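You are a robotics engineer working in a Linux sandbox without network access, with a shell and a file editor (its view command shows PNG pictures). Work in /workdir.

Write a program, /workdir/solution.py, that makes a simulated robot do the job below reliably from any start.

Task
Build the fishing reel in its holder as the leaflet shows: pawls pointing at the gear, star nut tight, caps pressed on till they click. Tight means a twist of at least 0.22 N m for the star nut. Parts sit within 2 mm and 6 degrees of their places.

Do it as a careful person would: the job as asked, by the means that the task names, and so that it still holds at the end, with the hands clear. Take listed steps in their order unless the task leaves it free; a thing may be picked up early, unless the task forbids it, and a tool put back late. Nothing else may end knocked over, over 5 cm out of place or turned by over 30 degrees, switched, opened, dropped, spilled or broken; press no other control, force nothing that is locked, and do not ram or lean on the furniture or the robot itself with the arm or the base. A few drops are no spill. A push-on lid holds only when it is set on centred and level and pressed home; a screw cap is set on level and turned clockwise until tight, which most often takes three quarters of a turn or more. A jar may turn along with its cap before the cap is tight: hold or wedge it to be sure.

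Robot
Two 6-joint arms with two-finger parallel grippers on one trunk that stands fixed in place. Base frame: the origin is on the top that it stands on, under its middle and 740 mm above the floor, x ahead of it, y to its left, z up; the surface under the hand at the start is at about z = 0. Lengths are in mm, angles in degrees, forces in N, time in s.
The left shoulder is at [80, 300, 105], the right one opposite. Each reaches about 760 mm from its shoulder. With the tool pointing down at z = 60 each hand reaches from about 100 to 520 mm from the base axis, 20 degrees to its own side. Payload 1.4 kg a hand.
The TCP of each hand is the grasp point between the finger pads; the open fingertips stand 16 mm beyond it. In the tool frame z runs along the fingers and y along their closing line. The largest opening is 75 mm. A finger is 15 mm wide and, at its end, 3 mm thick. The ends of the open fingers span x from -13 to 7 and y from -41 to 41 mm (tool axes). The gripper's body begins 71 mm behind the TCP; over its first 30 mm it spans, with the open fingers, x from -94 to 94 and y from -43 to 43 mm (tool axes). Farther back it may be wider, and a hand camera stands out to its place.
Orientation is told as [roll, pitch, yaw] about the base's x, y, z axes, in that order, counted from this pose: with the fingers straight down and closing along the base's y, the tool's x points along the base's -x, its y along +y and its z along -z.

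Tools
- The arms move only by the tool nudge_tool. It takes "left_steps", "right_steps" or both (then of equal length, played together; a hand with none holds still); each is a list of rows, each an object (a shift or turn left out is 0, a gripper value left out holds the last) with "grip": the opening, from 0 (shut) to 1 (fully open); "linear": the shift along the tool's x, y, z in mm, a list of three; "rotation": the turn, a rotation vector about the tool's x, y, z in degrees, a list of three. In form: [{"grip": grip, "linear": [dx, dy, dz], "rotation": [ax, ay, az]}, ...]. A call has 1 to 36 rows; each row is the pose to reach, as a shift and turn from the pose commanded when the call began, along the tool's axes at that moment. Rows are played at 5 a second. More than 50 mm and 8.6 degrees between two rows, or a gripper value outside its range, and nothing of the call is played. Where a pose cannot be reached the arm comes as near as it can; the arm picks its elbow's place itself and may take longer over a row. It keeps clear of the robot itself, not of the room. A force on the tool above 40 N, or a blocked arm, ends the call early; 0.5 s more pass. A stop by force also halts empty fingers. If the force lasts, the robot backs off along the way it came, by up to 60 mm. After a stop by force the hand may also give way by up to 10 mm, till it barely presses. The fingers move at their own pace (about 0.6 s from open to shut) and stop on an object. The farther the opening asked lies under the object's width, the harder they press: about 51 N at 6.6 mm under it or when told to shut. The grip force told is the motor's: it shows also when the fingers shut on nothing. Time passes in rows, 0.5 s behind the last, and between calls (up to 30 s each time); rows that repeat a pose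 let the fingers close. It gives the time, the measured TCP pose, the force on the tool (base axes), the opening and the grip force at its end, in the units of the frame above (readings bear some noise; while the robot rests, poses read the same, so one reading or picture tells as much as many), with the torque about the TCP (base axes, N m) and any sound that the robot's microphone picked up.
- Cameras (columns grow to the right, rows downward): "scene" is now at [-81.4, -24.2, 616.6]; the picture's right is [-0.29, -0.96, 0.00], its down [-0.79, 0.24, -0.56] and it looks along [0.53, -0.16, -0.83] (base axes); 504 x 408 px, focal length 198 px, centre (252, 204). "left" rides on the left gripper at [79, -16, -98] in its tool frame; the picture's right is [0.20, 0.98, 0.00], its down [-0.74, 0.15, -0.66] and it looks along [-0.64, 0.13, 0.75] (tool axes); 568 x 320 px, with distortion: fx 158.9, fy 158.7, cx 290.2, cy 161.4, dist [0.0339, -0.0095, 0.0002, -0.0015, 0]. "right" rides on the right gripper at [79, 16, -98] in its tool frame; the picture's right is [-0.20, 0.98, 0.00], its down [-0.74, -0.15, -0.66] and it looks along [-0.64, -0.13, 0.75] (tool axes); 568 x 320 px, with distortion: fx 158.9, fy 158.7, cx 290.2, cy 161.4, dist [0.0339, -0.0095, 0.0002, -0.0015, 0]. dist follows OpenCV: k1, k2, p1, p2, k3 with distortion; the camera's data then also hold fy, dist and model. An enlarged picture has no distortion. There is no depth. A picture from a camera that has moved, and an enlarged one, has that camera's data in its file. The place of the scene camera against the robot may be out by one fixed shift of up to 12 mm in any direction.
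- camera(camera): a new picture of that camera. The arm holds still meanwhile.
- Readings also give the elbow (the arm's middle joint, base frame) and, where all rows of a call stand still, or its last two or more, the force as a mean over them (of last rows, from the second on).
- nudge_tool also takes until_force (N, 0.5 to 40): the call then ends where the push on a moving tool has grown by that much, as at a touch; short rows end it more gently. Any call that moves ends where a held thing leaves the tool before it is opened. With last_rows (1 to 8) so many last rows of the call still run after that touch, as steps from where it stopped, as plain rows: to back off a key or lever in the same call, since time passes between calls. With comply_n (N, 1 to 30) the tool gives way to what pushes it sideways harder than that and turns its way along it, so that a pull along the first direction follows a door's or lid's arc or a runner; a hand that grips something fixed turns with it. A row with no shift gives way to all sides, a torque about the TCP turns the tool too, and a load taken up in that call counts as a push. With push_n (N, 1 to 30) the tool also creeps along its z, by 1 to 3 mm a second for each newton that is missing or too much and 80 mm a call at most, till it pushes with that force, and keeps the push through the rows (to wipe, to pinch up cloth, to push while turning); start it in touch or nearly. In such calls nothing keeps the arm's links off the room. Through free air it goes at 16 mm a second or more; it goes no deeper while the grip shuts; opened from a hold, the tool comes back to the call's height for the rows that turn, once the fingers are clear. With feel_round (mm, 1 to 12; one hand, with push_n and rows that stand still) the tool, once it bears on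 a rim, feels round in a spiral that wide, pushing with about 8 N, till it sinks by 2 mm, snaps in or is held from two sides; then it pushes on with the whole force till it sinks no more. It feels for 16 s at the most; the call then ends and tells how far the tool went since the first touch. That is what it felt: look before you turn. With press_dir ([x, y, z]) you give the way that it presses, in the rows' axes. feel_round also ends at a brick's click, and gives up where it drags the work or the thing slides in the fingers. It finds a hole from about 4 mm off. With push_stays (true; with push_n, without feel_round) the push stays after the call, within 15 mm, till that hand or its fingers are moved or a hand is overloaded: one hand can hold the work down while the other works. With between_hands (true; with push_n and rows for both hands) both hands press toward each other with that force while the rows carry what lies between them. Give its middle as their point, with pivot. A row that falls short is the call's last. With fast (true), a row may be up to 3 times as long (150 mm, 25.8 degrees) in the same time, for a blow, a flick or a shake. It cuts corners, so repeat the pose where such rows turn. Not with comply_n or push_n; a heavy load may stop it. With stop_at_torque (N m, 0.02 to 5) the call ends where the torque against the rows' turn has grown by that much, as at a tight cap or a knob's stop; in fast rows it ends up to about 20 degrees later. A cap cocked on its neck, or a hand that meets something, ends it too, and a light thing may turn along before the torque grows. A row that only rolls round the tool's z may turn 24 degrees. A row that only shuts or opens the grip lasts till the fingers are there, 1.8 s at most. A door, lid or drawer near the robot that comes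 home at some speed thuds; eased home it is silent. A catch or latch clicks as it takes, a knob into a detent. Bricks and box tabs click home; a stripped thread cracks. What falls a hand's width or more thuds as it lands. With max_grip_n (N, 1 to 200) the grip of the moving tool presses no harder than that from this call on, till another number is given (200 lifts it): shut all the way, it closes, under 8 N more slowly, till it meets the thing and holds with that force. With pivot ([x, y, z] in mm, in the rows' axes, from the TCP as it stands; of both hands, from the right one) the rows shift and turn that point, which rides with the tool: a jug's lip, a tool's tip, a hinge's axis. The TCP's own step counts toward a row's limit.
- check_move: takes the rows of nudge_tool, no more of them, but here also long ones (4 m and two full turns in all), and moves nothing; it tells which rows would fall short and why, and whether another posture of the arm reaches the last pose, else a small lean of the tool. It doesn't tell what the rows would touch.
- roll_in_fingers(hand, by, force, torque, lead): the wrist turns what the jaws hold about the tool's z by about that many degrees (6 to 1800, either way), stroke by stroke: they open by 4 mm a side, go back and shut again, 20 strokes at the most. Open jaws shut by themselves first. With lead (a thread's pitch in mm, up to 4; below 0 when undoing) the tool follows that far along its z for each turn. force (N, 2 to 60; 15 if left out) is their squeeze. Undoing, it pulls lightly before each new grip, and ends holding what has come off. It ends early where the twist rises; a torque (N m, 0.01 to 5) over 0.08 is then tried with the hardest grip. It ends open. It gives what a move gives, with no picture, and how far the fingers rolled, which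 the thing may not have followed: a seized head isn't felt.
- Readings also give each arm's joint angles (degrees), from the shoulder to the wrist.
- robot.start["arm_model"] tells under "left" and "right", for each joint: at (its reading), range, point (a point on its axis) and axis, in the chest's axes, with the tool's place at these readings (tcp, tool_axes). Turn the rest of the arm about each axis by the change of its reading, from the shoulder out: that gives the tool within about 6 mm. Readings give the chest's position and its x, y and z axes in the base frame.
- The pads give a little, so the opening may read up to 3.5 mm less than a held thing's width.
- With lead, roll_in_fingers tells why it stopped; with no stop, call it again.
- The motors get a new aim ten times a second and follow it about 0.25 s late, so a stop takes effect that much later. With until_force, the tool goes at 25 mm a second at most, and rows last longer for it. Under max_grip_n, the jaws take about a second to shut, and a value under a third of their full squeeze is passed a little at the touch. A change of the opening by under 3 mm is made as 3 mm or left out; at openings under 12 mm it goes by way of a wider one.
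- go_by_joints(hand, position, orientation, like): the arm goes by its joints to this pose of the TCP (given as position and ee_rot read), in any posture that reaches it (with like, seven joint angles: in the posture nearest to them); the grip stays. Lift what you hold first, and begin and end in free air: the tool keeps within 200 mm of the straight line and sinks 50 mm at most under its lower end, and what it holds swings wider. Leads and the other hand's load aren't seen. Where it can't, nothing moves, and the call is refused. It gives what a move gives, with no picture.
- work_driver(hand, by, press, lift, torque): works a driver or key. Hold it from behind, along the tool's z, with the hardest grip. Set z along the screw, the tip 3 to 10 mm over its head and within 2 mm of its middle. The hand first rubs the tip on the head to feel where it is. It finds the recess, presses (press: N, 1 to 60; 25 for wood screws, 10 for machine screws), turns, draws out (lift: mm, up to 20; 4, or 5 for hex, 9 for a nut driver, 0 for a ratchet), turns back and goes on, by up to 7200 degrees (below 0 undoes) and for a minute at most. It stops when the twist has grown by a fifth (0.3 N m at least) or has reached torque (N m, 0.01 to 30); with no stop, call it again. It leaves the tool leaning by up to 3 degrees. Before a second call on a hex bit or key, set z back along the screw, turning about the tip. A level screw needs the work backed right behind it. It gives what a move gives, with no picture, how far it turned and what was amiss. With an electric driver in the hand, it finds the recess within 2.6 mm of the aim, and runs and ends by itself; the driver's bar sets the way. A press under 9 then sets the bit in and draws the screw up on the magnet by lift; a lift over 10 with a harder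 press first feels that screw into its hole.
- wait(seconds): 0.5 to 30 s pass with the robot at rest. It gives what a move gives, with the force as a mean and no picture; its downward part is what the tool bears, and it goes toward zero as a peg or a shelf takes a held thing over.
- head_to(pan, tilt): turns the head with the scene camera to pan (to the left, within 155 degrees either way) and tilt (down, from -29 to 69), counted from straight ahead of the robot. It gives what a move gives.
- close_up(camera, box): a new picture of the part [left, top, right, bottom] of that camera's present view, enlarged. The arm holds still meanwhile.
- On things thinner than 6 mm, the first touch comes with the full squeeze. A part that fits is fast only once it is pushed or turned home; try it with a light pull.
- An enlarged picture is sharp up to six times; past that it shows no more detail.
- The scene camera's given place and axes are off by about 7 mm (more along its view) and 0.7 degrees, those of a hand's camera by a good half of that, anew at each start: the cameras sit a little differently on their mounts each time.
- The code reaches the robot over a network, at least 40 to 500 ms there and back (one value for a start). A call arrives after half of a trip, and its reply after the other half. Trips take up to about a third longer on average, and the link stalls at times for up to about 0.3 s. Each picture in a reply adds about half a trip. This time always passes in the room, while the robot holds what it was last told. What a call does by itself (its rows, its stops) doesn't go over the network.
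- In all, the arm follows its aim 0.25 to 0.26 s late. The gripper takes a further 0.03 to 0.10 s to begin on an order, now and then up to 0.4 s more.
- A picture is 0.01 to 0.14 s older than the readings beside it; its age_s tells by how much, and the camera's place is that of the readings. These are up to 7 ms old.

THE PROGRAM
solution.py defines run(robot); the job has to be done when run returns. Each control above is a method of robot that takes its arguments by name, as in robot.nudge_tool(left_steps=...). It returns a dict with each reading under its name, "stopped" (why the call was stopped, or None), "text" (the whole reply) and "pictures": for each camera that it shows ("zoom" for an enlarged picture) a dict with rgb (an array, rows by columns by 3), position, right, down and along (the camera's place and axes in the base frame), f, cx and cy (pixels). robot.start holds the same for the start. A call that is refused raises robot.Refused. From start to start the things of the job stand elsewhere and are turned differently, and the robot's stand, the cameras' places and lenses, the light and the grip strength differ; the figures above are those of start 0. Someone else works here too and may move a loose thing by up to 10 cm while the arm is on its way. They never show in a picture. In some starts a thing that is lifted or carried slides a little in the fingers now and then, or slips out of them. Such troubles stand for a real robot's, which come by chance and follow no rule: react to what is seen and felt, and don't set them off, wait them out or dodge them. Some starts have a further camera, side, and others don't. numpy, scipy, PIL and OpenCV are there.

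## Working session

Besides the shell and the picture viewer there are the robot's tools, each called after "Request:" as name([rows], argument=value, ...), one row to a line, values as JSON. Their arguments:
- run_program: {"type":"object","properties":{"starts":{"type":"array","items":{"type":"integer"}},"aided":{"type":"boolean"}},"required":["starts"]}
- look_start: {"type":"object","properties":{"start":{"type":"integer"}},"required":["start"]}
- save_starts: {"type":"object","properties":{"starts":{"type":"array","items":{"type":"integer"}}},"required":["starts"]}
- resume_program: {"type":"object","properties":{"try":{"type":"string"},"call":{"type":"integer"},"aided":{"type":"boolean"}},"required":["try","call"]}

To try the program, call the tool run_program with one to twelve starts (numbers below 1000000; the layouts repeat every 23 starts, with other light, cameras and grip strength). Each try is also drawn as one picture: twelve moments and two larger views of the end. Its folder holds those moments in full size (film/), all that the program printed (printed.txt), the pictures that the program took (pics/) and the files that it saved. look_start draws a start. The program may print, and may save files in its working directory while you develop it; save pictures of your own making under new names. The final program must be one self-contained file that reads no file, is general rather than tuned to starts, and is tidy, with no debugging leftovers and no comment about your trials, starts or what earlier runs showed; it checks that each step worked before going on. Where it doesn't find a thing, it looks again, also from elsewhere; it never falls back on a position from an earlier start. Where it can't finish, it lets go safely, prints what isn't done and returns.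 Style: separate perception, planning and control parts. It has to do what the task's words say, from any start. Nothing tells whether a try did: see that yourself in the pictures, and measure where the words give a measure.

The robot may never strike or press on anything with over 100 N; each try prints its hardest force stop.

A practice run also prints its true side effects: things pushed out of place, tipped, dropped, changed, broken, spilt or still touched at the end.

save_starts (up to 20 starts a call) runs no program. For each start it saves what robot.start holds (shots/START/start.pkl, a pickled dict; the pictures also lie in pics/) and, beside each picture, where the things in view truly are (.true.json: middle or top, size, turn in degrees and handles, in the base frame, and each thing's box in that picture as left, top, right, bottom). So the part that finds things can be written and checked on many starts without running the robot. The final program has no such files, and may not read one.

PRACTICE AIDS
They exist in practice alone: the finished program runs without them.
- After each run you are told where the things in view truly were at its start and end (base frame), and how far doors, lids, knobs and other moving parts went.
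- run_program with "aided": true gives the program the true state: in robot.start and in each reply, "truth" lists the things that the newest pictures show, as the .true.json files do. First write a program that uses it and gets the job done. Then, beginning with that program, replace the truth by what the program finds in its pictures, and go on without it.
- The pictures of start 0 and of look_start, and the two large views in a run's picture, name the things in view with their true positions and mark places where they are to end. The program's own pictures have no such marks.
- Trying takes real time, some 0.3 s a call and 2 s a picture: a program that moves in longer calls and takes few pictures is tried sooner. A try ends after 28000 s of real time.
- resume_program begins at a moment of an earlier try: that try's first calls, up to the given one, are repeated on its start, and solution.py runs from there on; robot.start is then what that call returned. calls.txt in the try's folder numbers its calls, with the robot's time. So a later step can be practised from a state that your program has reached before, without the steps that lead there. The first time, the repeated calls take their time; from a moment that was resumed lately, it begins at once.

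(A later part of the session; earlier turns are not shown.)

```bash
cd /workdir && sed -n 290,300p src/70_job.py && cat src/45_hand_eye.py src/60_control.py
```

```text
        arm.slide(tool.raised(6))
        arm.touch_down(tool.raised(3), 12.0 - setting.short)
        arm.relax()
        thing = arm.load
        self.let_go(arm, LOOSE, thing.kind.shape.height)
        thing.pose, thing.unsure = Pose(flat(thing.pose.p), thing.pose.R), 3.0

    def let_go(self, arm, state, clear_of):
        """Opens the fingers and draws the hand straight up till its fingertips are above some height."""
        thing, opening = arm.load, arm.grasp.hold.width + 7
        thing.pose, thing.state = thing.pose.levelled(), state

# ======================================================================================================
# Perception: where a hand truly is, and what its camera sees
# ======================================================================================================

JOINT_ERRORS = np.array([0.35, 0.35, 0.4, 2.8, 1.8, 1.6])
ERROR_DRIFT = np.array([0.04, 0.06, 0.06, 0.3, 0.2, 0.2, 0.8, 0.8, 1.0])
STRAY = np.array([0.4, 0.4, 0.4, 0.7, 0.5, 0.5, 5.0, 5.0, 5.0])
GOOD_FIT = 0.4


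class Posture:
    """An arm's joint readings, and a running estimate of how far the true joints and the true tool are off them.

    The tool's position is read rightly where the arm starts; its orientation isn't.
    """

    def __init__(self, side, start):
        self.linkage = Linkage(side)
        self.read = self.gap = None
        self.shunned = []
        self.note(start)
        effect = np.vstack([np.eye(6), -self.linkage.twist(self.read, self.linkage.tool(self.read).p)[:3]]) * JOINT_ERRORS
        self.errors, self.covariance = np.zeros(9), effect @ effect.T + np.diag((1.5 * ERROR_DRIFT) ** 2)

    def note(self, reply):
        side = self.linkage.side
        roll, pitch, yaw = reply[side + "_ee_rot"]
        read = self.linkage.solve(Pose(reply[side + "_position"], rot_z(yaw) @ rot_y(pitch) @ rot_x(roll) @ TOOL_DOWN))[0]
        if self.read is not None:
            change = np.abs(read - self.read).max()
            self.covariance = self.covariance + np.diag(ERROR_DRIFT ** 2) * min(change / 60 + 0.02 * (change > 0.1), 1.0)
        self.read, self.gap = read, float(reply[side + "_finger_gap"])

    @property
    def tool(self):
        return self.tool_at(self.read)

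    def tool_at(self, read):
        return self.linkage.tool(read + self.errors[:6]).shifted(self.errors[6:])

    def nearest_joints(self, tool):
        """The readings that bring the tool nearest to a pose, and how much room they have to the arm's limits."""
        joints, short = self.linkage.solve(tool.shifted(-self.errors[6:]))
        joints = joints - self.errors[:6]
        room = min((joints - LOWEST_JOINTS).min(), (HIGHEST_JOINTS - joints).min(), joints[2] - FOREARM_BEND, -2 * short)
        return np.clip(joints, LOWEST_JOINTS + 1, HIGHEST_JOINTS - 1), room

    def effect_at(self, point):
        return np.hstack([self.linkage.twist(self.read + self.errors[:6], point), np.eye(6)[:, :3]])

    def unsure_at(self, point):
        effect = self.effect_at(point)[:2]
        return math.sqrt(np.linalg.eigvalsh(effect @ self.covariance @ effect.T)[-1])

    def felt(self, point, height):
        """Takes in that a point of the hand touches something at a known height."""
        effect = self.effect_at(point)[2]
        gain = self.covariance @ effect / (effect @ self.covariance @ effect + 0.3 ** 2)
        self.errors = self.errors + gain * (height - point[2])
        self.covariance = self.covariance - np.outer(gain, effect @ self.covariance)

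    def blockers(self):
        """The arm, for views of other cameras."""
        return [(Shape(self.linkage.links(self.read + self.errors[:6])), Pose()), (hand_shape(round(self.gap)), self.tool),
                (camera_shape(self.linkage.sign), self.tool)]


class HandEye:
    """A hand's camera. Its views are told in the tool's frame."""

    def __init__(self, robot, posture):
        self.posture = posture
        self.camera = Camera(robot, posture.linkage.side)
        self.mount = posture.tool.inverse() @ self.camera.told

    def view(self, points, zoom):
        """A view of some points of the base frame, or None if they are out of sight."""
        pictures = self.camera.take(self.posture.tool @ self.mount, points, zoom)
        if not pictures:
            return None
        return View.stitched(pictures, self.mount, [(hand_shape(round(self.posture.gap, 1)), Pose())])

    def calibrate(self):
        """Finds the camera's true place on the hand from the fingertips in its picture; tells if it could."""
        hand = hand_shape(round(self.posture.gap, 1))
        view = self.view(self.posture.tool([(x, y, z) for x, z in ((0, 25), (0, -25)) for y in (-55, 55)]), 3.0)
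        view.blockers = []
        doubt = Doubt(spread(8, 0.4), about=self.mount.p)
        poses = [Pose(depth * self.mount.axis) for depth in range(-20, 21, 4)]
        coarse = view.shrunk(0.5)
        fits = [refine([coarse], hand, pose, Pose(), doubt)
                for pose in slide_search(coarse, hand, poses, 15, keep=5, in_plane=False)]
        if not fits:
            return False
        fit = refine([view], hand, max(fits, key=lambda fit: fit.score).pose, Pose(), doubt, widths=(2, 1.2, 1), spacing=3)
        if fit.score > 0.4:
            self.mount = fit.pose.inverse() @ self.mount
        return fit.score > 0.4

    def follow(self, view, thing, others=(), least=0.3, play=None, yaw_play=3.0, finest=8.0, astray=False):
        """Finds a known thing in a view, and returns its pose in the tool's frame or None.

        This corrects both the thing's place and the idea of where the hand is, which may have gone astray.
        """
        shape, posture = thing.kind.shape, self.posture
        covariance = posture.covariance + astray * np.diag(STRAY ** 2)
        world = view.moved(posture.tool)
        about = thing.pose.inverse()(thing.middle)
        effect = posture.effect_at(thing.middle)
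        play = max(thing.unsure, 1.0) if play is None else play
        own = spread((play, play, 0.01), (0.01, 0.01, 40.0 if shape.marks and thing.turned else yaw_play))
        ray = np.concatenate([unit(thing.middle - world.pose.p), np.zeros(3)])
        coarseness = norm(thing.middle - world.pose.p) / shape.radius
        total = effect @ covariance @ effect.T + own + spread(0.1, 0.1 + 0.1 * coarseness)
        reach = np.clip(2 + 3 * math.sqrt(np.linalg.eigvalsh(total[:3, :3])[-1]), 4, 30 if astray else 45)
        total += np.outer(ray, ray) * (0.3 * coarseness) ** 2
        turns = np.arange(-2 * yaw_play, 2 * yaw_play + 1, 6.0) if thing.kind.period and yaw_play > 5 else [0.0]
        depths = np.arange(-15, 16, 5.0) if astray else [0.0]
        poses = [thing.pose.turned(rot_z(turn)).shifted(depth * ray[:3]) for turn in turns for depth in depths]
        fit = locate(world, shape, poses, reach, Doubt(total, about), others, thing.pose, finest, thing.turned, not astray)
        off = np.concatenate([fit.pose(about) - thing.middle, rotation_vector(fit.pose.R @ thing.pose.R.T)])
        pull = np.linalg.solve(total, off)
        if fit.score < least or fit.count < 15 or off @ pull > 80 * fit.score ** 2:
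            return None
        if reach > 10 and thing.kind not in LARGE_KINDS and painted_share(world, thing.kind, fit.pose) < 0.5:
            return None
        seen_at = posture.tool.inverse() @ fit.pose
        gain = covariance @ effect.T @ np.linalg.inv(total)
        posture.errors = posture.errors - gain @ off
        posture.covariance = covariance - gain @ (total - np.linalg.inv(fit.information)) @ gain.T
        moved = own @ pull
        thing.pose = thing.pose.turned(rot_z(moved[5]), thing.middle).shifted(flat(moved))
        thing.unsure, thing.turned = min(thing.unsure, max(2.0, posture.unsure_at(thing.middle))), False
        return seen_at

    def insist(self, view, thing, others, least=0.3, **options):
        """Follows a thing; before a poor fit is taken, a good one is looked for farther off."""
        for bar, astray in ((GOOD_FIT, False), (GOOD_FIT, True), (least, False)):
            if seen_at := self.follow(view, thing, others, bar, astray=astray, **options):
                return seen_at
        return None

    def look_round(self, scene, point, reach):
        """Brings the scene up to date around a point: finds the known things again, and notes new ones."""
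        zoom = float(np.clip(norm(self.posture.tool(self.mount.p) - point) / reach, 2.5, 4.5))
        view = self.view([point + share * reach * way for way in round_directions(12) for share in (0.1, 0.6, 1)], zoom)
        if view is None:
            return []
        self.clear_cells(scene, view, point, reach)
        world = view.moved(self.posture.tool)
        seen = [thing for thing in scene.near(point, reach) if thing.kind is not LEAFLET and thing.state != FITTED
                and len(world.outline(*thing.placed)[0]) > 6]
        poses = {}
        for thing in sorted(seen, key=lambda thing: (thing.kind not in LARGE_KINDS, -thing.merit)):
            others = [other.placed for other in scene.near(thing.pose.p, 120, [thing]) if other.unsure < 3]
            if thing.kind in LARGE_KINDS or thing.merit > 0.45:
                poses[thing] = self.follow(view, thing, others, 0.35 if thing.kind in LARGE_KINDS else 0.5, finest=4.0)
        confirmed = [thing for thing in poses if poses[thing]]
        finder = Finder(view.moved(self.posture.tool))
        finder.explain(FEET, Pose(), 8)
        for thing in scene.near(point, reach + 200):
            if thing.kind is REST and any(washer not in confirmed for washer in scene.loose(WASHER)):
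                continue
            if thing in confirmed:
                finder.explain(thing.kind.shape, self.posture.tool @ poses[thing], 2)
            elif thing.state != LOOSE or thing.kind in LARGE_KINDS and thing not in seen:
                finder.explain(*thing.placed, 8)
        scene.drop_absent(finder, confirmed)
        for kind in (PLATE, SPOOL):
            if scene.one(kind) in [None] + [thing for thing in seen if thing not in confirmed]:
                sighting = finder.large(kind, point, reach)
                if sighting and sighting.merit > 0.3:
                    confirmed.append(self.take_in(scene, sighting))
                    finder.explain(kind.shape, sighting.pose)
        for sighting in finder.small(SMALL_KINDS, lambda place: norm(flat(place - point)) < reach + 20):
            confirmed.append(self.take_in(scene, sighting))
        scene.map_clutter()
        return confirmed

    def take_in(self, scene, sighting):
        return scene.take_in(sighting, math.hypot(2.0, self.posture.unsure_at(sighting.pose.p)), True)

    def clear_cells(self, scene, view, point, reach):
        colours = Finder(view.moved(self.posture.tool)).from_above(CELLS)
        near = np.hypot(*(CELLS - point)[..., :2].transpose(2, 0, 1)) < reach + 50
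        scene.bare |= ndimage.binary_erosion(colours == TABLE, iterations=2) & near

    def seated(self, kind, place, rise, others):
        """Fits a thing that sits on a pin, at its place or somewhere above it."""
        shape, heights = kind.shape, np.arange(-2, rise + 1, 2.0)
        view = self.view([place.p + z * UP for z in (0, shape.height + rise)], 4.5 if shape.radius < 30 else 2.0)
        if view is None:
            return Fit(place, 0.0, 0.0)
        view = view.moved(self.posture.tool).around(np.concatenate([place.raised(z)(shape.corners) for z in (-2, rise)]), 5, 5.0)
        doubt = Doubt(spread((0.6, 0.6, 2), (1, 1, 8)))
        turns = {NUT: (0, -15, 15, 30), PAWL: (0, -20, 20)}.get(kind, (0,))
        poses = [place.raised(z).turned(rot_z(turn)) for z in heights for turn in turns]
        fits = [refine([view], shape, pose, pose, doubt, others, (4.0, 2.0, 1.2), 4.0) for pose in poses]
        return max(fits, key=lambda fit: fit.score * math.sqrt(fit.count))

    def held(self, view, kind, expected, shift, turn, others):
        """Fits a thing between the fingers. Its doubt is told along the hand's way, the closing line and its own axis."""
        way = unit(np.cross([0, 1, 0], expected.axis))
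        axes = np.array([way, np.cross(expected.axis, way), expected.axis]).T
        doubt = Doubt(spread(shift, turn, axes), about=expected.inverse()([0, 0, 10]))
        return locate(view, kind.shape, [expected], 2 + 2 * max(shift), doubt, others, expected, 8.0)

# ======================================================================================================
# Control: moving an arm
# ======================================================================================================

FULL_OPENING = 75.0
USUAL_TRAIL = np.array([0.2, 0.62, 0.38, 0.3, 0.43, 0.22])
MOST_SAG = np.array([0.15, 1.0, 1.0, 1.0, 0.4, 0.3])
JOINT_STIFFNESS = np.array([80.0, 80.0, 80.0, 10.0, 10.0, 10.0])


class Trouble(Exception):
    """A step went wrong, and has to be begun again."""


class Slip(Trouble):
    """The load has left the fingers."""


class Arm:
    """Moves one arm. Friction makes each joint trail its aim, so the aim is put ahead by what was seen of that."""

    def __init__(self, robot, side):
        self.robot, self.side = robot, side
        self.posture = Posture(side, robot.start)
        self.linkage = self.posture.linkage
        self.eye = HandEye(robot, self.posture)
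        self.aim = self.posture.read.copy()
        self.trail = USUAL_TRAIL * [[-1], [1]]
        self.aim_known = True
        self.push = 0.0
        self.clicks = 0
        self.reply = robot.start
        self.load = self.grasp = None

    @property
    def tool(self):
        return self.posture.tool

    @property
    def gap(self):
        return self.posture.gap

    def note(self, reply):
        self.reply = reply
        self.posture.note(reply)
        self.clicks += any(sound in reply["text"] for sound in ("click", "snap"))
        if self.load:
            self.load.pose = self.tool @ self.grasp.part

    def play(self, aims, opening=None, **options):
        """Plays rows of joint aims; tells whether all were played."""
        aims = np.clip(aims, LOWEST_JOINTS + 0.3, HIGHEST_JOINTS - 0.3)
        aims[:, 2] = np.maximum(aims[:, 2], FOREARM_BEND + 1)
        for first in range(0, len(aims), 36):
            back = self.linkage.tool(self.aim).inverse()
            steps = [back @ self.linkage.tool(aim) for aim in aims[first:first + 36]]
            rows = [{"linear": step.p.tolist(), "rotation": rotation_vector(step.R).tolist()} for step in steps]
            if opening is not None:
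                rows[0]["grip"] = float(np.clip(opening / FULL_OPENING, 0, 1))
            try:
                self.note(self.robot.nudge_tool(**{self.side + "_steps": rows}, **options))
            except self.robot.Refused as refusal:
                raise Trouble(f"a move was refused: {refusal}") from None
            self.aim = aims[first:first + 36][-1]
            refused = "out of reach" in self.reply["text"] or "would meet" in self.reply["text"]
            if refused:
                self.posture.shunned.append(self.tool)
            stopped = refused or self.reply["stopped"]
            if stopped:
                self.aim, self.aim_known, self.push = self.posture.read.copy(), False, 0.0
            if self.load and (self.gap < self.grasp.hold.width - 6 or "left the tool" in self.reply["text"]):
                raise Slip(f"the {self.load.kind.name} slipped out of the fingers")
            if stopped:
                return False
        return True

    def follow(self, path, opening=None, free=False, push=0.0, **options):
        """Goes through joint readings, pushing down with some force by the end.

        After a slow move through free air, it notes how far each joint trails.
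        """
        self.find_aim()
        middle, half = self.trail.mean(0), (self.trail[1] - self.trail[0]) / 2
        lead, last, aims = np.clip((self.ahead - middle) / half, -1, 1), self.posture.read, []
        for joints, force in zip(path, np.linspace(self.push, push, len(path) + 1)[1:]):
            lead, last = np.clip(lead + (joints - last) / 0.06, -1, 1), joints
            aims.append(joints + middle + lead * half + self.bend(joints, force))
        self.push = push
        done = self.play(self.in_steps(aims + aims[-1:]), opening, **options)
        if done and free and not push:
            surprise = np.clip(self.ahead - middle - lead * half, -0.3, 0.3) * (np.abs(lead) > 0.99)
            middle = np.clip(middle + 0.25 * surprise, -MOST_SAG, MOST_SAG)
            half = np.clip(half + 0.2 * surprise * lead, 0.4 * USUAL_TRAIL, 2.5 * USUAL_TRAIL)
            self.trail = middle + half * [[-1], [1]]
        return done

    @property
    def ahead(self):
        """How far the aim is ahead of the joints, apart from what the load and the push need."""
        return self.aim - self.posture.read - self.bend(self.posture.read, self.push)

    def bend(self, joints, push):
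        """How far the aim has to be ahead of the joints for the hand to bear its load and push down with a force."""
        force = (self.load.kind.weight if self.load else 0.0) - push
        levers = np.degrees(self.linkage.twist(joints, self.linkage.tool(joints)((0, 0, 12)))[2]) / 1000
        return np.degrees(levers * force / JOINT_STIFFNESS)

    def in_steps(self, aims):
        """Puts in rows where two aims lie too far apart."""
        rows = [self.aim]
        for aim in aims:
            for count in itertools.count(2):
                between = np.linspace(rows[-1], aim, count)
                poses = [self.linkage.tool(joints) for joints in between]
                if all(norm(a.p - b.p) < 46 and a.turn_to(b) < 8 for a, b in zip(poses, poses[1:])):
                    break
            rows += list(between[1:])
        return np.array(rows[1:])

    def travel(self, stations, opening=None, pace=40.0):
        """Goes by the joints from station to station, slowing down at each."""
        path, last = [], self.posture.read
        for station in stations:
            poses = [self.linkage.tool(joints) for joints in np.linspace(last, station, 7)]
            rows = sum(max(norm(a.p - b.p) / pace, a.turn_to(b) / 7.0) for a, b in zip(poses, poses[1:]))
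            if rows > 0.02:
                share = np.linspace(0, 1, 2 + math.ceil(1.25 * rows))[1:]
                share = share - np.sin(2 * math.pi * share) / (8 * math.pi)
                path += [last + part * (station - last) for part in share]
            last = station
        if not self.follow(path or [last], opening):
            raise Trouble("the arm was stopped on its way")

    def slide(self, tool, pace=8.0, opening=None, free=True, push=0.0):
        """Takes the tool straight to a pose, by so many mm a row."""
        start = self.tool
        count = max(1, math.ceil(max(norm(tool.p - start.p) / pace, start.turn_to(tool) / 5)))
        shares_of_way = list(np.linspace(0, 1, count + 1)[1:-1]) + [1 - 0.3 / count] * (count > 1) + [1.0]
        return self.follow([self.posture.nearest_joints(start.toward(tool, share))[0] for share in shares_of_way],
                           opening, free and pace <= 10, push)

    def swing(self, tool, about, angle, push=0.0, **options):
        """Turns the tool from a pose about an upright axis."""
        angles = np.linspace(0, angle, 1 + math.ceil(abs(angle) / 7.5))[1:]
        path = [self.posture.nearest_joints(tool.turned(rot_z(a), about))[0] for a in angles]
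        return not path or self.follow(path, push=push, **options)

    @property
    def twist(self):
        """The torque against a clockwise turn."""
        return float(self.reply[self.side + "_ft_torque"][2])

    def settle(self, tool, point=(0, 0, FINGERTIP), within=0.45, tries=4):
        """Goes to a pose again and again, till a point of the tool lies right above or at its place."""
        for _ in range(tries):
            miss = tool(point) - self.tool(point)
            if norm(miss[:2]) < within and abs(miss[2]) < max(within, 1.2) and self.tool.turn_to(tool) < max(within, 0.8):
                return
            self.slide(tool)

    def lower(self, tool, step=9.0):
        """Sinks to a pose by short steps; tells whether nothing held the hand or its load up."""
        for _ in range(30):
            height = max(self.tool.p[2] - tool.p[2] - step, 0.0)
            self.slide(tool.raised(height), 5.0, free=False)
            if self.tool.p[2] - tool.p[2] - height > (3.5 if height == 0 else 0.6 * step):
                return False
            if height == 0:
                return True
        return False

    def touch_down(self, tool, beyond=8.0):
        """Sinks through a pose till the hand or its load is held up; tells whether it was."""
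        for depth in np.arange(2.5, beyond + 0.1, 2.0):
            self.slide(tool.raised(-depth), 4.0, free=False)
            if self.tool.p[2] - (tool.p[2] - depth) > 1.7:
                return True
        return False

    def press(self, tool, firmest, beyond=3.0):
        """Goes down the line through a pose, pushing the harder the less it sinks, till it sinks no more."""
        push = 0.0
        for _ in range(40):
            before = self.tool.p[2]
            if not self.slide(tool.raised(before - 6 - tool.p[2]), 3.0, free=False, push=push):
                return
            sunk = before - self.tool.p[2]
            if sunk < 0.4 and push >= firmest or self.tool.p[2] < tool.p[2] - beyond:
                return
            push = min(push + max(5 - sunk, 0.0), firmest)

    def relax(self):
        """Aims the joints at where they are."""
        self.push = 0.0
        self.play(self.in_steps(list(np.linspace(self.aim, self.posture.read + self.trail.mean(0), 3)[1:])))

    def open(self, opening):
        self.play(np.array([self.aim] * 2), opening)

    def close(self, force):
        self.play(np.array([self.aim] * 3), 0.0, max_grip_n=force)

    def find_aim(self):
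        """After a stop the aim is not known exactly; an absolute move to where the hand is sets it anew."""
        if not self.aim_known:
            aim = self.linkage.tool(self.aim)
            axes = aim.R @ TOOL_DOWN
            angles = [bearing_of((axes[2, 2], axes[2, 1])), -math.degrees(math.asin(axes[2, 0])), bearing_of(axes[:, 0])]
            try:
                self.note(self.robot.go_by_joints(hand=self.side, position=aim.p.tolist(), orientation=angles,
                                                  like=list(self.reply[self.side + "_joint angles"])))
                self.aim_known = True
            except self.robot.Refused:
                pass
```

```bash
cd /workdir && cat src/00_head.py src/10_geometry.py src/15_kinematics.py && cat dev/trace.py
```

```text
"""Builds the fishing reel in its holder, in the order that the leaflet shows.

Parts of this file: geometry, the shapes of the things, perception, planning, control, and the job.
Lengths are in mm and angles in degrees.
"""
import contextlib
import copy
import functools
import itertools
import math

import cv2
import numpy as np
from scipy import ndimage
from scipy.spatial import cKDTree


# ======================================================================================================
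# Geometry
# ======================================================================================================

UP = np.array([0.0, 0.0, 1.0])
TOOL_DOWN = np.diag([-1.0, 1.0, -1.0])


def norm(v):
    return float(np.linalg.norm(v))


def unit(v):
    v = np.asarray(v, float)
    return v / np.maximum(np.linalg.norm(v, axis=-1, keepdims=True), 1e-12)


def wrap(angle, period=360.0):
    return (angle + period / 2) % period - period / 2


def bearing_of(v):
    return math.degrees(math.atan2(v[1], v[0]))


def heading(angle):
    return np.array([math.cos(math.radians(angle)), math.sin(math.radians(angle)), 0.0])


def flat(v):
    return np.array([v[0], v[1], 0.0])


def rotation(vector):
    return cv2.Rodrigues(np.radians(np.asarray(vector, float)))[0]


def rotation_vector(matrix):
    axis = np.array([matrix[2, 1] - matrix[1, 2], matrix[0, 2] - matrix[2, 0], matrix[1, 0] - matrix[0, 1]]) / 2
    sine, cosine = norm(axis), (np.trace(matrix) - 1) / 2
    if sine < 1e-4 and cosine < 0:
        return np.degrees(cv2.Rodrigues(matrix)[0].ravel())
    return unit(axis) * math.degrees(math.atan2(sine, cosine))


def rot_x(a):
    c, s = math.cos(math.radians(a)), math.sin(math.radians(a))
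    return np.array([[1, 0, 0], [0, c, -s], [0, s, c]])


def rot_y(a):
    c, s = math.cos(math.radians(a)), math.sin(math.radians(a))
    return np.array([[c, 0, s], [0, 1, 0], [-s, 0, c]])


def rot_z(a):
    c, s = math.cos(math.radians(a)), math.sin(math.radians(a))
    return np.array([[c, -s, 0], [s, c, 0], [0, 0, 1]])


def angle_between(a, b):
    return math.degrees(math.atan2(norm(np.cross(a, b)), float(np.dot(a, b))))


def turn_onto(a, b):
    """The shortest turn that takes the direction a to the direction b."""
    return rotation(unit(np.cross(a, b)) * angle_between(a, b))


class Pose:
    """A place and an orientation; also the map from its own frame to the frame that it is told in."""

    def __init__(self, p=(0, 0, 0), R=None):
        self.p = np.array(p, float)
        self.R = np.eye(3) if R is None else np.array(R, float)

    @staticmethod
    def upright(x, y, z=0.0, yaw=0.0):
        return Pose((x, y, z), rot_z(yaw))

    def __matmul__(self, other):
        return Pose(self.p + self.R @ other.p, self.R @ other.R)

    def __call__(self, points):
        return np.asarray(points, float) @ self.R.T + self.p

    def inverse(self):
        return Pose(-self.R.T @ self.p, self.R.T)

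    def shifted(self, by):
        return Pose(self.p + by, self.R)

    def raised(self, by):
        return Pose(self.p + by * UP, self.R)

    def turned(self, R, about=None):
        about = self.p if about is None else about
        return Pose(about + R @ (self.p - about), R @ self.R)

    def toward(self, other, share):
        turn = rotation_vector(other.R @ self.R.T)
        return Pose(self.p + share * (other.p - self.p), rotation(share * turn) @ self.R)

    def turn_to(self, other):
        return norm(rotation_vector(other.R @ self.R.T))

    @property
    def axis(self):
        return self.R[:, 2]

    @property
    def tilt(self):
        return angle_between(self.axis, UP)

    @property
    def yaw(self):
        return bearing_of(turn_onto(self.axis, UP) @ self.R[:, 0])

    def levelled(self):
        return Pose(self.p, rot_z(self.yaw))


# ======================================================================================================
# Geometry: the arm's kinematics
# ======================================================================================================

SIDES = ("left", "right")
SHOULDER_OUT, UPPER_ARM, FOREARM, FOREARM_BEND, WRIST_LINK = 20.0, 264.0, 252.24, 13.76, 74.0
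WRIST_TO_TCP = np.array([44.0, 0.0, 166.4])
LOWEST_JOINTS = np.array([-148.0, -88.0, 2.0, -88.0, -88.0, -118.0])
HIGHEST_JOINTS = np.array([148.0, 118.0, 175.0, 88.0, 88.0, 118.0])


def tool_axes(direction, lean=0.0, roll=0.0):
    """Fingers down with the camera looking along a compass direction, then leant that way, then rolled."""
    return rot_z(direction) @ rot_y(-lean) @ rot_z(roll) @ TOOL_DOWN


class Linkage:
    """One arm. Its joints: turn, shoulder, elbow, wrist pitch, wrist swing, wrist roll."""

    def __init__(self, side):
        self.side = side
        self.sign = 1 if side == "left" else -1
        self.base = np.array([60.0, 300.0 * self.sign, 105.0])

    def chain(self, q):
        """The shoulder, elbow, pitch and wrist points, and the tool's pose."""
        turn = rot_z(q[0])
        shoulder = self.base + SHOULDER_OUT * turn[:, 0]
        elbow = shoulder + UPPER_ARM * turn @ rot_y(q[1])[:, 2]
        pitch = elbow + FOREARM * turn @ rot_y(q[1] + q[2] - FOREARM_BEND)[:, 2]
        link = turn @ rot_y(q[1] + q[2] + q[3])
        wrist = pitch + WRIST_LINK * link[:, 2]
        axes = link @ rot_x(-q[4]) @ rot_z(q[5])
        return shoulder, elbow, pitch, wrist, Pose(wrist + axes @ WRIST_TO_TCP, axes)

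    def links(self, q):
        """The arm from the shoulder to the back of the hand, as rods."""
        shoulder, elbow, pitch, wrist, tool = self.chain(q)
        bend = elbow + 60 * rot_z(q[0]) @ rot_y(q[1] + q[2] - 90)[:, 2]
        return [Capsule(shoulder, elbow, 44), Capsule(elbow, bend, 50), Capsule(bend, pitch, 38),
                Capsule(pitch, wrist, 44), Capsule(wrist, wrist + 40 * tool.axis, 46)]

    def tool(self, q):
        return self.chain(q)[4]

    def solve(self, pose):
        """Joint angles for a pose, and by how much the arm is too short for it."""
        wrist = pose.p - pose.R @ WRIST_TO_TCP - self.base
        turn = bearing_of(wrist)
        axes = rot_z(-turn) @ pose.R
        swing = math.degrees(math.asin(np.clip(axes[1, 2], -1, 1)))
        slope = math.degrees(math.atan2(axes[0, 2], axes[2, 2])) % 360
        link = rot_y(slope)
        roll = bearing_of(rot_x(swing) @ link.T @ axes[:, 0])
        out = math.hypot(wrist[0], wrist[1]) - SHOULDER_OUT - WRIST_LINK * link[0, 2]
        up = wrist[2] - WRIST_LINK * link[2, 2]
        span = math.hypot(out, up)
        bend = math.acos(np.clip((span ** 2 - UPPER_ARM ** 2 - FOREARM ** 2) / (2 * UPPER_ARM * FOREARM), -1, 1))
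        shoulder = math.degrees(math.atan2(out, up)
                                - math.atan2(FOREARM * math.sin(bend), UPPER_ARM + FOREARM * math.cos(bend)))
        elbow = math.degrees(bend) + FOREARM_BEND
        return np.array([turn, shoulder, elbow, slope - shoulder - elbow, swing, roll]), span - UPPER_ARM - FOREARM

    def twist(self, q, point):
        """The shift (mm) of a point on the tool, and the tool's turn, for a degree of each joint."""
        shoulder, elbow, pitch, wrist, tool = self.chain(q)
        across = heading(q[0] + 90)
        swing = -rot_z(q[0]) @ rot_y(q[1] + q[2] + q[3])[:, 0]
        axes = np.array([UP, across, across, across, swing, tool.axis])
        points = np.array([self.base, shoulder, elbow, pitch, wrist, wrist])
        return np.vstack([np.radians(np.cross(axes, point - points).T), axes.T])

    def reach_to(self, point):
        return norm(flat(point - self.base))

    def direction_to(self, point):
        return bearing_of(point - self.base)
# ---- dev tracing ----
import pickle,time,os,traceback
np.set_printoptions(precision=1,suppress=True,linewidth=200)
_T=open('trace.txt','w');_N=[0];_B=[None];_RT=[0]
def T(*a): _T.write(f'{_RT[0]:6.1f} '+' '.join(f'{x:.2f}' if isinstance(x,float) else str(x) for x in a)+'\n');_T.flush()
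def _pack(v): return dict(png=cv2.imencode('.jpg',v.rgb[:,:,::-1],[1,96,cv2.IMWRITE_JPEG_SAMPLING_FACTOR,cv2.IMWRITE_JPEG_SAMPLING_FACTOR_444])[1],filled=cv2.imencode('.png',v.filled.astype('u1'))[1],f=v.f,centre=v.centre,pose=(v.pose.p,v.pose.R))
def _shot(tag,view,items,**kw):
    _N[0]+=1;os.makedirs('dbg',exist_ok=True)
    e=_pack(view);e.update(tag=tag,t=_RT[0],items=[(k.name,p.p,p.R) for k,p in items],**kw);pickle.dump(e,open(f'dbg/{_N[0]:04d}.pkl','wb'));return f'#{_N[0]}'
def _things(sc): return [(t.kind.name,t.pose.p,t.pose.R,t.state,t.merit) for t in sc.things]
def _wrap(cls,name):
    def deco(f):
        old=getattr(cls,name);setattr(cls,name,lambda *a,**k:f(old,*a,**k));return f
    return deco
@_wrap(Posture,'note')
def _(old,s,r): _RT[0]=r['t'];old(s,r)
@_wrap(Arm,'note')
def _(old,s,r):
    old(s,r);x=r['text']
    for l in x.split('\n'):
        if not(l.startswith(('left_','right_','chest','head ','t:','left joints allow','right joints allow')) or not l.strip()): T('  TEXT',l[:260])
    if r['stopped']: T('  STOPPED',r['stopped'])
@_wrap(HandEye,'follow')
def _(old,s,view,thing,others=(),*a,**k):
    t0=s.posture.tool;p0=thing.pose;L=[];g=globals();lo=g['locate']
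    g['locate']=lambda *a,**k:(L.append(lo(*a,**k)),L[-1])[1]
    try: f=old(s,view,thing,others,*a,**k)
    finally: g['locate']=lo
    t1=s.posture.tool
    n=_shot('follow',view,[(thing.kind,t0.inverse()@L[0].pose)],gap=s.posture.gap,tool=(t1.p,t1.R),read=s.posture.read,side=s.posture.linkage.side,things=_things(_B[0].scene))
    T('  follow',n,thing.kind.name,'ok' if f else 'FAIL',*(['ASTRAY'] if k.get('astray') else []),L[0].score,int(L[0].count),'tool',t1.p-t0.p,rotation_vector(t1.R@t0.R.T),'thing',(thing.pose.p-p0.p)[:2],round(wrap(thing.pose.yaw-p0.yaw),1));return f
_H=[None]
@_wrap(HandEye,'held')
def _(old,s,view,kind,exp,shift,*a):
    f=old(s,view,kind,exp,shift,*a)
    if shift is not SLIDING[0]: _H[0]=f;return f
    g=_H[0];w=f.score>max(g.score+.12,.3);b=f if w else g;n=_shot('held',view,[(kind,b.pose)],gap=s.posture.gap)
    T('  held',n,kind.name,b.score,'gap',s.posture.gap,'d',b.pose.p-exp.p,rotation_vector(b.pose.R@exp.R.T),'SLID from' if w else 'wide',(g if w else f).score);return f
@_wrap(HandEye,'calibrate')
def _(old,s): r=old(s);T('calib',r,s.mount.p);return r
@_wrap(HandEye,'look_round')
def _(old,s,sc,*a,**k):
    V=[];ov=s.view;s.view=lambda *a:(V.append(ov(*a)),V[-1])[1]
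    try: r=old(s,sc,*a,**k)
    finally: del s.view
    t=s.posture.tool;n=V[0] and _shot('round',V[0],[(x.kind,t.inverse()@x.pose) for x in r],gap=s.posture.gap,tool=(t.p,t.R))
    T(' round',n,[f'{x.kind.name} {x.merit:.2f} {x.pose.p[:2]}' for x in r],'err',s.posture.errors);return r
@_wrap(Scene,'survey')
def _(old,s,v):
    t=time.process_time();old(s,v);n=_shot('survey',v,[],qs={a.side:a.posture.read for a in _B[0].arms});T('survey',n,time.process_time()-t,len(s.things))
@_wrap(Bench,'survey')
def _(old,s): old(s);T('scene',[f'{x.kind.name[:9]} {x.merit:.2f} {x.pose.p[:2].astype(int)}' for x in s.scene.things])
@_wrap(Bench,'__init__')
def _(old,s,r): _B[0]=s;old(s,r)
@_wrap(Bench,'pick')
def _(old,s,arm,t,g): T('PICK',arm.side,t.kind.name,t.pose.p,'r',int(arm.linkage.reach_to(t.pose.p)),'way',int(wrap(g.way+t.pose.yaw-arm.linkage.direction_to(t.pose.p))),'lean',g.lean,'spare',g.spare);return old(s,arm,t,g)
@_wrap(Builder,'best_plan')
def _(old,s,t,seat):
    r=old(s,t,seat)
    if t in s.scene.things: T(' plan',t.kind.name,r and (r[0].side,round(r[1],1),r[2].lean))
    return r
@_wrap(Bench,'set_down')
def _(old,s,arm,p,*a): T('SET_DOWN',arm.side,p.p);return old(s,arm,p,*a)
@_wrap(Arm,'slide')
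def _(old,s,tool,*a,**k):
    d=tool.p-s.tool.p;r=old(s,tool,*a,**k);P=(0,0,16)
    T('   slide',d,'miss',s.tool(P)-tool(P),round(s.tool.turn_to(tool),1),'F',np.array(s.reply[s.side+'_force']),*(['load z',s.load.pose.p[2]] if s.load else ['tip z',lowest_point(hand_shape(20),s.tool)[2]]),*(['push',s.push] if s.push else []));return r
@_wrap(Arm,'travel')
def _(old,s,st,*a,**k): T(' travel',s.side,[s.posture.tool_at(q).p.astype(int).tolist() for q in st]);return old(s,st,*a,**k)
@_wrap(HandEye,'seated')
def _(old,s,kind,place,rise,others):
    V=[];ov=s.view;s.view=lambda *a:(V.append(ov(*a)),V[-1])[1];L=[];g=globals();lo=g['refine'];g['refine']=lambda *a,**k:(L.append(lo(*a,**k)),L[-1])[1]
    try: b=old(s,kind,place,rise,others)
    finally: del s.view;g['refine']=lo
    t=s.posture.tool;n=V[0] and _shot('measure',V[0],[(kind,t.inverse()@b.pose)],gap=s.posture.gap,tool=(t.p,t.R),things=_things(_B[0].scene));r=place.inverse()@b.pose
    T(' MEASURE',n,kind.name,b.score,int(b.count),r.p,round(r.yaw,1),round(r.tilt,1),'rival',max([f.score for f in L if abs(f.pose.p[2]-b.pose.p[2])>2 and f.count>.3*b.count]+[0.]));return b
@_wrap(Builder,'straighten')
def _(old,s,arm,seat,a): T('TURN',a);return old(s,arm,seat,a)
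@_wrap(Bench,'in_the_way')
def _(old,s,arm,t): r=old(s,arm,t);T('DRAG blocker of',t.kind.name,r and r.kind.name);return r
_ps=plan_stroke
def plan_stroke(room,t,*a):
    r=_ps(room,t,*a);T('DRAG',t.kind.name,'r',int(room.posture.linkage.reach_to(t.pose.p)),r and ('lean',int(angle_between(r.tool.axis,-UP)),'q',room.posture.nearest_joints(r.poses(t)[0])[0].astype(int),'style',r.style,'len',int(norm(r.shift))));return r
@_wrap(Builder,'press_home')
def _(old,s,*a): T('PRESS');return old(s,*a)
@_wrap(Arm,'swing')
def _(old,s,t,ab,an,*a,**k):
    r=old(s,t,ab,an,*a,**k)
    if s.load: T('  swing',an,'z',s.load.pose.p[2],'xy',(s.load.pose.p-ab)[:2],'ft',s.twist,'gap',s.gap)
    return r
@_wrap(Posture,'felt')
def _(old,s,p,h): T('  felt',p[2]-h);old(s,p,h)
@_wrap(Arm,'close')
def _(old,s,f): old(s,f);T('  closed',s.gap,s.reply[s.side+'_finger_force'])
@_wrap(Builder,'fit')
def _(old,s,seat):
    if seat not in s.fitted: pickle.dump(_state(s),open(f'state{SEATS.index(seat)}.pkl','wb'))
    T('==== FIT',SEATS.index(seat),seat.kind.name,'call',s.robot.n,'cpu',int(time.process_time()));return old(s,seat)
def _state(s):
    return dict(things=[(t.kind.name,t.pose.p,t.pose.R,t.state,{k.name:v for k,v in t.merits.items()},t.unsure) for t in s.scene.things],maps=(s.scene.bare,s.scene.foreign,s.scene.searched),n=s.robot.n,
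      arms=[(a.aim,a.trail,a.posture.errors,a.posture.covariance,a.eye.mount.p,a.eye.mount.R) for a in s.arms])
_TR={}
def _truth(tr):
    for t in (tr['things'] if isinstance(tr,dict) else tr):
        key=t['name'];v=(tuple(t.get('centre',t.get('top',()))),t.get('yaw'),*(['tilt',t['tilt']] if t.get('tilt') else []))
        if key not in _TR: _TR[key]=[];_TR.setdefault('first',T('TRUTH0',t) or 1)
        if v not in _TR[key]:
            if _RT[0]>0: T('      TRUTH',key,*v)
            _TR[key].append(v)
class _Robot:
    def __init__(s,r): s._r=r;s.n=0;s.start=r.start;s.Refused=r.Refused
    def __getattr__(s,k):
        f=getattr(s._r,k)
        def g(**kw):
            s.n+=1;r=f(**kw)
            if r.get('truth'): _truth(r['truth'])
            return r
        return g
_print=print
def print(*a): T('PRINT',*a);_print(f'{_RT[0]:.0f}',*a)
_run=run
_RESUME=None
def _resume(robot,k,st):
    r=robot.wait(seconds=0.5);r['pictures']={n:robot.camera(camera=n)['pictures'][n] for n in('scene','left','right')}
    robot.start=r;robot.n+=st['n'];b=Builder(robot);K={k.name:k for k in globals().values() if isinstance(k,Kind)}
    for nm,p,R,state,m,u in st['things']:
        t=Thing(K[nm],Pose(p,R),{K[a]:v for a,v in m.items()},u);t.state=state;t.turned=state==LOOSE or k in(11,12) and nm=='spool';b.scene.things.append(t)
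    b.fitted={seat:min(b.scene.all_of(seat.kind,FITTED),key=lambda t:norm(t.pose.p-b.seat_pose(seat).p)) for seat in SEATS[:k]}
    b.scene.bare,b.scene.foreign,b.scene.searched=st['maps'];b.scene.map_clutter()
    for a,x in zip(b.arms,st['arms']):
        a.aim,a.trail,a.posture.errors,a.posture.covariance=x[:4];a.eye.mount=Pose(*x[4:6])
    _hook(b,k,st)
def _hook(b,k,st):
    try:
        b.fitter=b.arms[1]
        for seat in STEPS[STEPS.index(SEATS[k]):]: b.fit(seat)
    except Stuck as e: print('not done:',e)
    b.finish()
def run(robot):
    try: _resume(_Robot(robot),*_RESUME) if _RESUME else _run(_Robot(robot))
    except Exception: print(traceback.format_exc()[-900:])
    T('END cpu',time.process_time())
```

```bash
cd /workdir && cat src/30_vision.py src/35_cameras.py
```

```text
# ======================================================================================================
# Perception: pictures, and fitting shapes to the edges in them
# ======================================================================================================

EDGE_BINS = 8


def hidden_share(shape, pose, eye, others):
    """The share of a thing's edges that other things hide from an eye."""
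    points = pose(shape.edges(pose.inverse()(eye), 6.0)[0])
    hidden = np.zeros(len(points), bool)
    for other, place in others:
        hidden |= other.hides(place.inverse()(points), place.inverse()(eye))
    return float(hidden.mean())


class View:
    """A picture without distortion, with its camera. The camera's pose may be told in any frame.

    The blockers are shapes with poses that stand in the way, such as the fingers.
    """

    def __init__(self, rgb, f, centre, pose, blockers=(), filled=None):
        self.rgb, self.f, self.centre, self.pose = rgb, f, np.array(centre, float), pose
        self.size = np.array(rgb.shape[1::-1])
        self.blockers = list(blockers)
        self.filled = np.ones(rgb.shape[:2], bool) if filled is None else filled
        self._tones = self._grain = self._edge_maps = None

    @staticmethod
    def stitched(pictures, pose, blockers=()):
        """One view from enlarged pictures that were taken from one place, with their exposures made alike."""
        f = float(np.median([picture["f"] for picture in pictures]))
        tiles = [(p["rgb"], f / p["f"], (0.5 - np.array([p["cx"], p["cy"]])) * f / p["f"]) for p in pictures]
        starts = np.array([start for _, _, start in tiles])
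        ends = np.array([start + (np.array(rgb.shape[1::-1]) - 1) * stretch for rgb, stretch, start in tiles])
        centre = -starts.min(0)
        width, height = np.floor(ends.max(0) + centre + 1e-6).astype(int) + 1
        whole, filled = np.zeros((height, width, 3), np.float32), np.zeros((height, width), bool)
        for (rgb, stretch, start), end in zip(tiles, ends):
            low, high = np.ceil(start + centre - 1e-6).astype(int), np.floor(end + centre + 1e-6).astype(int) + 1
            move = np.hstack([stretch * np.eye(2), (start + centre - low)[:, None]])
            tile = cv2.warpAffine(rgb, move, tuple(map(int, high - low)), flags=cv2.INTER_CUBIC,
                                  borderMode=cv2.BORDER_REPLICATE).astype(np.float32)
            area = np.s_[low[1]:high[1], low[0]:high[0]]
            shared = filled[area] & (tile.max(2) < 240) & (tile.max(2) > 25)
            if shared.sum() > 100:
                tile *= np.clip(np.median(whole[area][shared].sum(1) / tile[shared].sum(1)), 0.7, 1.4)
            whole[area] = np.where(filled[area][..., None], whole[area], tile)
            filled[area] = True
        return View(np.clip(whole + 0.5, 0, 255).astype(np.uint8), f, centre, pose, blockers, filled)

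    def around(self, points, margin, finest=None):
        """The part of the view that shows some points with a margin (mm), at most so many pixels to the mm."""
        pixels, scale = self.project(points), self.scale(np.mean(points, 0))
        low = np.clip(pixels.min(0) - margin * scale - 8, 0, self.size - 16).astype(int)
        high = np.clip(pixels.max(0) + margin * scale + 8, low + 16, self.size).astype(int)
        area = np.s_[low[1]:high[1], low[0]:high[0]]
        part = View(self.rgb[area], self.f, self.centre - low, self.pose, self.blockers, self.filled[area])
        return part.shrunk(finest / scale) if finest and finest < 0.8 * scale else part

    def shrunk(self, factor):
        rgb, filled = (cv2.resize(a, None, fx=factor, fy=factor, interpolation=cv2.INTER_AREA)
                       for a in (self.rgb, self.filled.astype(np.float32)))
        return View(rgb, self.f * factor, (self.centre + 0.5) * factor - 0.5, self.pose, self.blockers, filled > 0.99)

    def seen_from(self, pose):
        """The same picture, with another idea of where its camera was."""
        view = copy.copy(self)
        view.pose = pose
        return view

    def moved(self, by):
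        """The same view, told in another frame."""
        view = copy.copy(self)
        view.pose, view.blockers = by @ self.pose, [(shape, by @ pose) for shape, pose in self.blockers]
        return view

    def sample(self, image, pixels):
        at = np.clip(np.round(pixels), 0, self.size - 1).astype(int)
        return image[at[..., 1], at[..., 0]]

    def project(self, points):
        local = (np.asarray(points, float) - self.pose.p) @ self.pose.R
        return self.f * local[..., :2] / np.maximum(local[..., 2:], 1.0) + self.centre

    def rays(self, pixels):
        plane = (np.asarray(pixels, float) - self.centre) / self.f
        return unit(np.concatenate([plane, np.ones(plane.shape[:-1] + (1,))], -1)) @ self.pose.R.T

    def on_plane(self, pixels, z):
        rays = self.rays(pixels)
        return self.pose.p + rays * (z - self.pose.p[2]) / np.minimum(rays[..., 2:], -1e-3)

    def scale(self, point):
        """Pixels to the millimetre at a point."""
        return self.f / max(float((point - self.pose.p) @ self.pose.R[:, 2]), 1.0)

    def contains(self, pixels, margin=0):
        return np.all((pixels >= margin) & (pixels <= self.size - 1 - margin), -1) & self.sample(self.filled, pixels)

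    @property
    def tones(self):
        """The picture with its dark tones spread, so that edges count alike in light and shade."""
        if self._tones is None:
            self._tones = cv2.GaussianBlur(np.sqrt(self.rgb.astype(np.float32) + 12) * 16, (0, 0), 0.7)
        return self._tones

    @property
    def grain(self):
        if self._grain is None:
            steps = np.linalg.norm(self.tones[::3, 2::3] - self.tones[::3, :-2:3], axis=2)[self.filled[::3, 2::3]]
            self._grain = float(np.median(steps)) / 2 if steps.size else 1.0
        return self._grain

    @property
    def edge_maps(self):
        """For each edge direction, how clearly an edge of that direction runs through each pixel."""
        if self._edge_maps is None:
            smooth = cv2.GaussianBlur(self.tones, (0, 0), 0.8)
            gx, gy = (cv2.Sobel(smooth, cv2.CV_32F, dx, 1 - dx, scale=0.125) for dx in (1, 0))
            xx, xy, yy = (gx * gx).sum(2), (gx * gy).sum(2), (gy * gy).sum(2)
            strength = (xx + yy) / (xx + yy + (2.5 + self.grain) ** 2)
            across = 0.5 * np.arctan2(2 * xy, xx - yy)
            self._edge_maps = [(strength * np.cos(across - k * math.pi / EDGE_BINS) ** 8).astype(np.float32)
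                               for k in range(EDGE_BINS)]
        return self._edge_maps

    def outline(self, shape, pose, spacing=5.0, others=()):
        """The edges of a shape that this view shows: points, pixels, normals in the picture, weights."""
        scale = self.scale(pose.p + pose.axis * shape.height / 2)
        eye = pose.inverse()(self.pose.p)
        points, tangents, weights = shape.edges(eye, spacing / scale)
        placed = pose(points)
        keep = np.flatnonzero(self.contains(self.project(placed), 3))
        keep = keep[~shape.hides(points[keep], eye)]
        for other, other_pose in list(others) + self.blockers:
            back = other_pose.inverse()
            keep = keep[~other.hides(back(placed[keep]), back(self.pose.p))]
        placed = placed[keep]
        pixels = self.project(placed)
        along = (self.project(placed + 0.05 * tangents[keep] @ pose.R.T) - pixels) / (0.05 * scale)
        seen_length = np.minimum(np.linalg.norm(along, axis=1), 1.0)
        return placed, pixels, unit(along)[:, ::-1] * [1, -1], weights[keep] * seen_length

    def edge_peaks(self, pixels, normals, reach, count=4):
        """Along each normal, where the clearest edges lie and how clear they are (0 to 1)."""
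        steps = np.arange(-reach - 2, reach + 2.01, 0.5)
        line = pixels[:, None] + steps[:, None] * normals[:, None]
        sideways = normals[:, None, ::-1] * [1, -1]
        profiles = [cv2.remap(self.tones, (line + k * sideways).astype(np.float32), None, cv2.INTER_LINEAR,
                              borderMode=cv2.BORDER_REPLICATE) for k in (-2, -1, 0, 1, 2)]
        profile = np.mean(profiles, 0)
        slope = np.linalg.norm(profile[:, 4:] - profile[:, :-4], axis=2) / 2
        crosswise = np.linalg.norm(profiles[4] - profiles[0], axis=2)[:, 3:-3] / 4
        before, here, after = slope[:, :-2], slope[:, 1:-1], slope[:, 2:]
        floor = 1.5 + 0.8 * self.grain
        clear = here ** 2 / (here ** 2 + floor ** 2 + (2 * crosswise) ** 2) * here / (here + 0.5 * floor)
        clear = np.where((here > before) & (here >= after), clear, 0)
        place = steps[3:-3] + 0.25 * (before - after) / np.minimum(before - 2 * here + after, -1e-6)
        best = np.argsort(-clear, 1)[:, :count]
        clear = np.take_along_axis(clear, best, 1)
        return np.where(clear > 0, np.take_along_axis(place, best, 1), 0), clear


def camera_pose(picture):
    u, _, v = np.linalg.svd(np.array([picture["right"], picture["down"], picture["along"]], float).T)
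    return Pose(picture["position"], u @ v)


def match_edges(offsets, clear, moved, width):
    """For each outline point the edge that suits it best: how far off it is, and how well it suits."""
    miss = offsets - moved[:, None]
    suits = clear * np.exp(-0.5 * (miss / width) ** 2)
    best = suits.argmax(1)[:, None]
    return np.take_along_axis(miss, best, 1)[:, 0], np.take_along_axis(suits, best, 1)[:, 0]


def spread(shift, turn, axes=None):
    """The covariance of a pose that may be off by these shifts and turns along the given axes."""
    sizes = np.concatenate([np.broadcast_to(shift, 3), np.broadcast_to(turn, 3)]).astype(float)
    frame = np.kron(np.eye(2), np.eye(3) if axes is None else axes)
    return frame @ np.diag(sizes ** 2) @ frame.T


class Doubt:
    """How far a pose may be off what is expected; its turns are about the given point of its own frame."""

    def __init__(self, covariance, about=(0, 0, 0)):
        self.information, self.about = np.linalg.inv(covariance), np.array(about, float)


class Fit:
    def __init__(self, pose, score, count, information=None):
        self.pose, self.score, self.count, self.information = pose, score, count, information


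def refine(views, shape, pose, expected, doubt, others=(), widths=(3.0, 1.6, 1.0), spacing=5.0):
    """Moves a pose till the shape's outline lies on the edges in the views."""
    score, total, information = 0.0, 0.0, doubt.information
    for width in widths:
        pivot = pose(doubt.about)
        rows, offsets, clear, weights = [], [], [], []
        for view in views:
            points, pixels, normals, weight = view.outline(shape, pose, spacing, others)
            if len(points) < 4:
                continue
            shift = np.stack([((view.project(points + 0.01 * e) - pixels) * normals).sum(1) / 0.01
                              for e in np.eye(3)], 1)
            rows.append(np.hstack([shift, np.radians(np.cross(points - pivot, shift))]))
            found = view.edge_peaks(pixels, normals, math.ceil(2.5 * width + 1))
            offsets.append(found[0])
            clear.append(found[1])
            weights.append(weight)
        if not rows:
            return Fit(pose, 0.0, 0.0, doubt.information)
        rows, offsets, clear, weights = map(np.concatenate, (rows, offsets, clear, weights))
        off = np.concatenate([pivot - expected(doubt.about), rotation_vector(pose.R @ expected.R.T)])
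        trust = min(1.0, 25.0 / weights.sum()) / (0.5 * width) ** 2
        step = np.zeros(6)
        for _ in range(8):
            miss, suits = match_edges(offsets, clear, rows @ step, width)
            weighted = rows.T * (weights * suits * trust)
            information = weighted @ rows + doubt.information
            step += np.linalg.solve(information, weighted @ miss - doubt.information @ (off + step))
        total = float(weights.sum())
        score = float(weights @ match_edges(offsets, clear, rows @ step, width)[1]) / total
        pose = pose.turned(rotation(step[3:]), pivot).shifted(step[:3])
    return Fit(pose, score, total, information)


def slide_search(view, shape, poses, reach, others=(), keep=3, slack=2.0, in_plane=True):
    """Slides each pose's outline over the picture, by up to reach mm, and returns the best places."""
    scale = view.scale(poses[0].p)
    stride = max(1, int(slack))
    span = int(reach * scale / stride) + 1
    pad = span * stride
    maps = [cv2.copyMakeBorder(cv2.GaussianBlur(m, (0, 0), slack * 0.6), pad, pad, pad, pad,
                               cv2.BORDER_CONSTANT, value=0.05) for m in view.edge_maps]
    spacing = max(4.0, shape.radius * scale / 10)
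    found = []
    for pose in poses:
        _, pixels, normals, weights = view.outline(shape, pose, spacing, others)
        if len(pixels) < 6:
            continue
        bins = np.round(np.arctan2(normals[:, 1], normals[:, 0]) / math.pi * EDGE_BINS).astype(int) % EDGE_BINS
        votes = np.zeros((2 * span + 1, 2 * span + 1), np.float32)
        for (u, v), k, weight in zip(np.round(pixels).astype(int), bins, weights):
            votes += np.float32(weight) * maps[k][v:v + 2 * pad + 1:stride, u:u + 2 * pad + 1:stride]
        votes /= weights.sum()
        tops = np.argwhere(votes == cv2.dilate(votes, np.ones((5, 5), np.uint8)))
        middle = pose.p + pose.axis * shape.height / 2
        for row, column in sorted(tops, key=lambda t: -votes[t[0], t[1]])[:keep]:
            ray = view.rays(view.project(middle) + (np.array([column, row]) - span) * stride)
            normal = pose.axis if in_plane else -unit(middle - view.pose.p)
            depth = (middle - view.pose.p) @ normal / min(ray @ normal, -1e-3)
            found.append((float(votes[row, column]), pose.shifted(view.pose.p + depth * ray - middle)))
    found.sort(key=lambda item: -item[0])
    return [pose for _, pose in found[:keep]]


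# ======================================================================================================
# Perception: taking pictures
# ======================================================================================================


class Camera:
    """Takes enlarged pictures of wanted places and joins them into one view."""

    def __init__(self, robot, name):
        self.robot, self.name = robot, name
        picture = robot.start["pictures"][name]
        self.f, self.centre = float(picture["f"]), np.array([picture["cx"], picture["cy"]], float)
        self.size = np.array(picture["rgb"].shape[1::-1], float)
        self.bend = picture.get("dist", (0.0, 0.0))[:2]
        self.told = camera_pose(picture)

    def pixels(self, pose, points):
        """Where points lie in the plain picture; those out of sight are left out."""
        local = pose.inverse()(np.atleast_2d(points))
        plane = local[:, :2] / np.maximum(local[:, 2:], 1e-3)
        spread = np.minimum((plane ** 2).sum(1, keepdims=True), 4.0)
        pixels = self.f * plane * (1 + self.bend[0] * spread + self.bend[1] * spread ** 2) + self.centre
        return pixels[(local[:, 2] > 1) & np.all((pixels > 0) & (pixels < self.size), 1)]

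    def boxes(self, pixels, zoom):
        """Boxes of one enlargement that together cover some pixels."""
        tile = self.size / zoom
        low, high = pixels.min(0), pixels.max(0)
        counts = np.maximum(np.ceil((high - low - 0.07 * tile) / (0.93 * tile)), 1).astype(int)
        first = (low + high - tile - (counts - 1) * 0.93 * tile) / 2
        boxes = []
        for index in itertools.product(range(counts[0]), range(counts[1])):
            corner = np.clip(first + 0.93 * tile * index, 0, self.size - tile)
            if np.all((pixels >= corner) & (pixels <= corner + tile), 1).any():
                boxes.append([float(v) for v in (*corner, *(corner + tile))])
        return boxes

    def take(self, pose, points, zoom):
        """Enlarged pictures that show the points, from a camera that is at about this pose."""
        pixels = self.pixels(pose, points)
        boxes = self.boxes(pixels, zoom) if len(pixels) else []
        return [self.robot.close_up(camera=self.name, box=box)["pictures"]["zoom"] for box in boxes]
```

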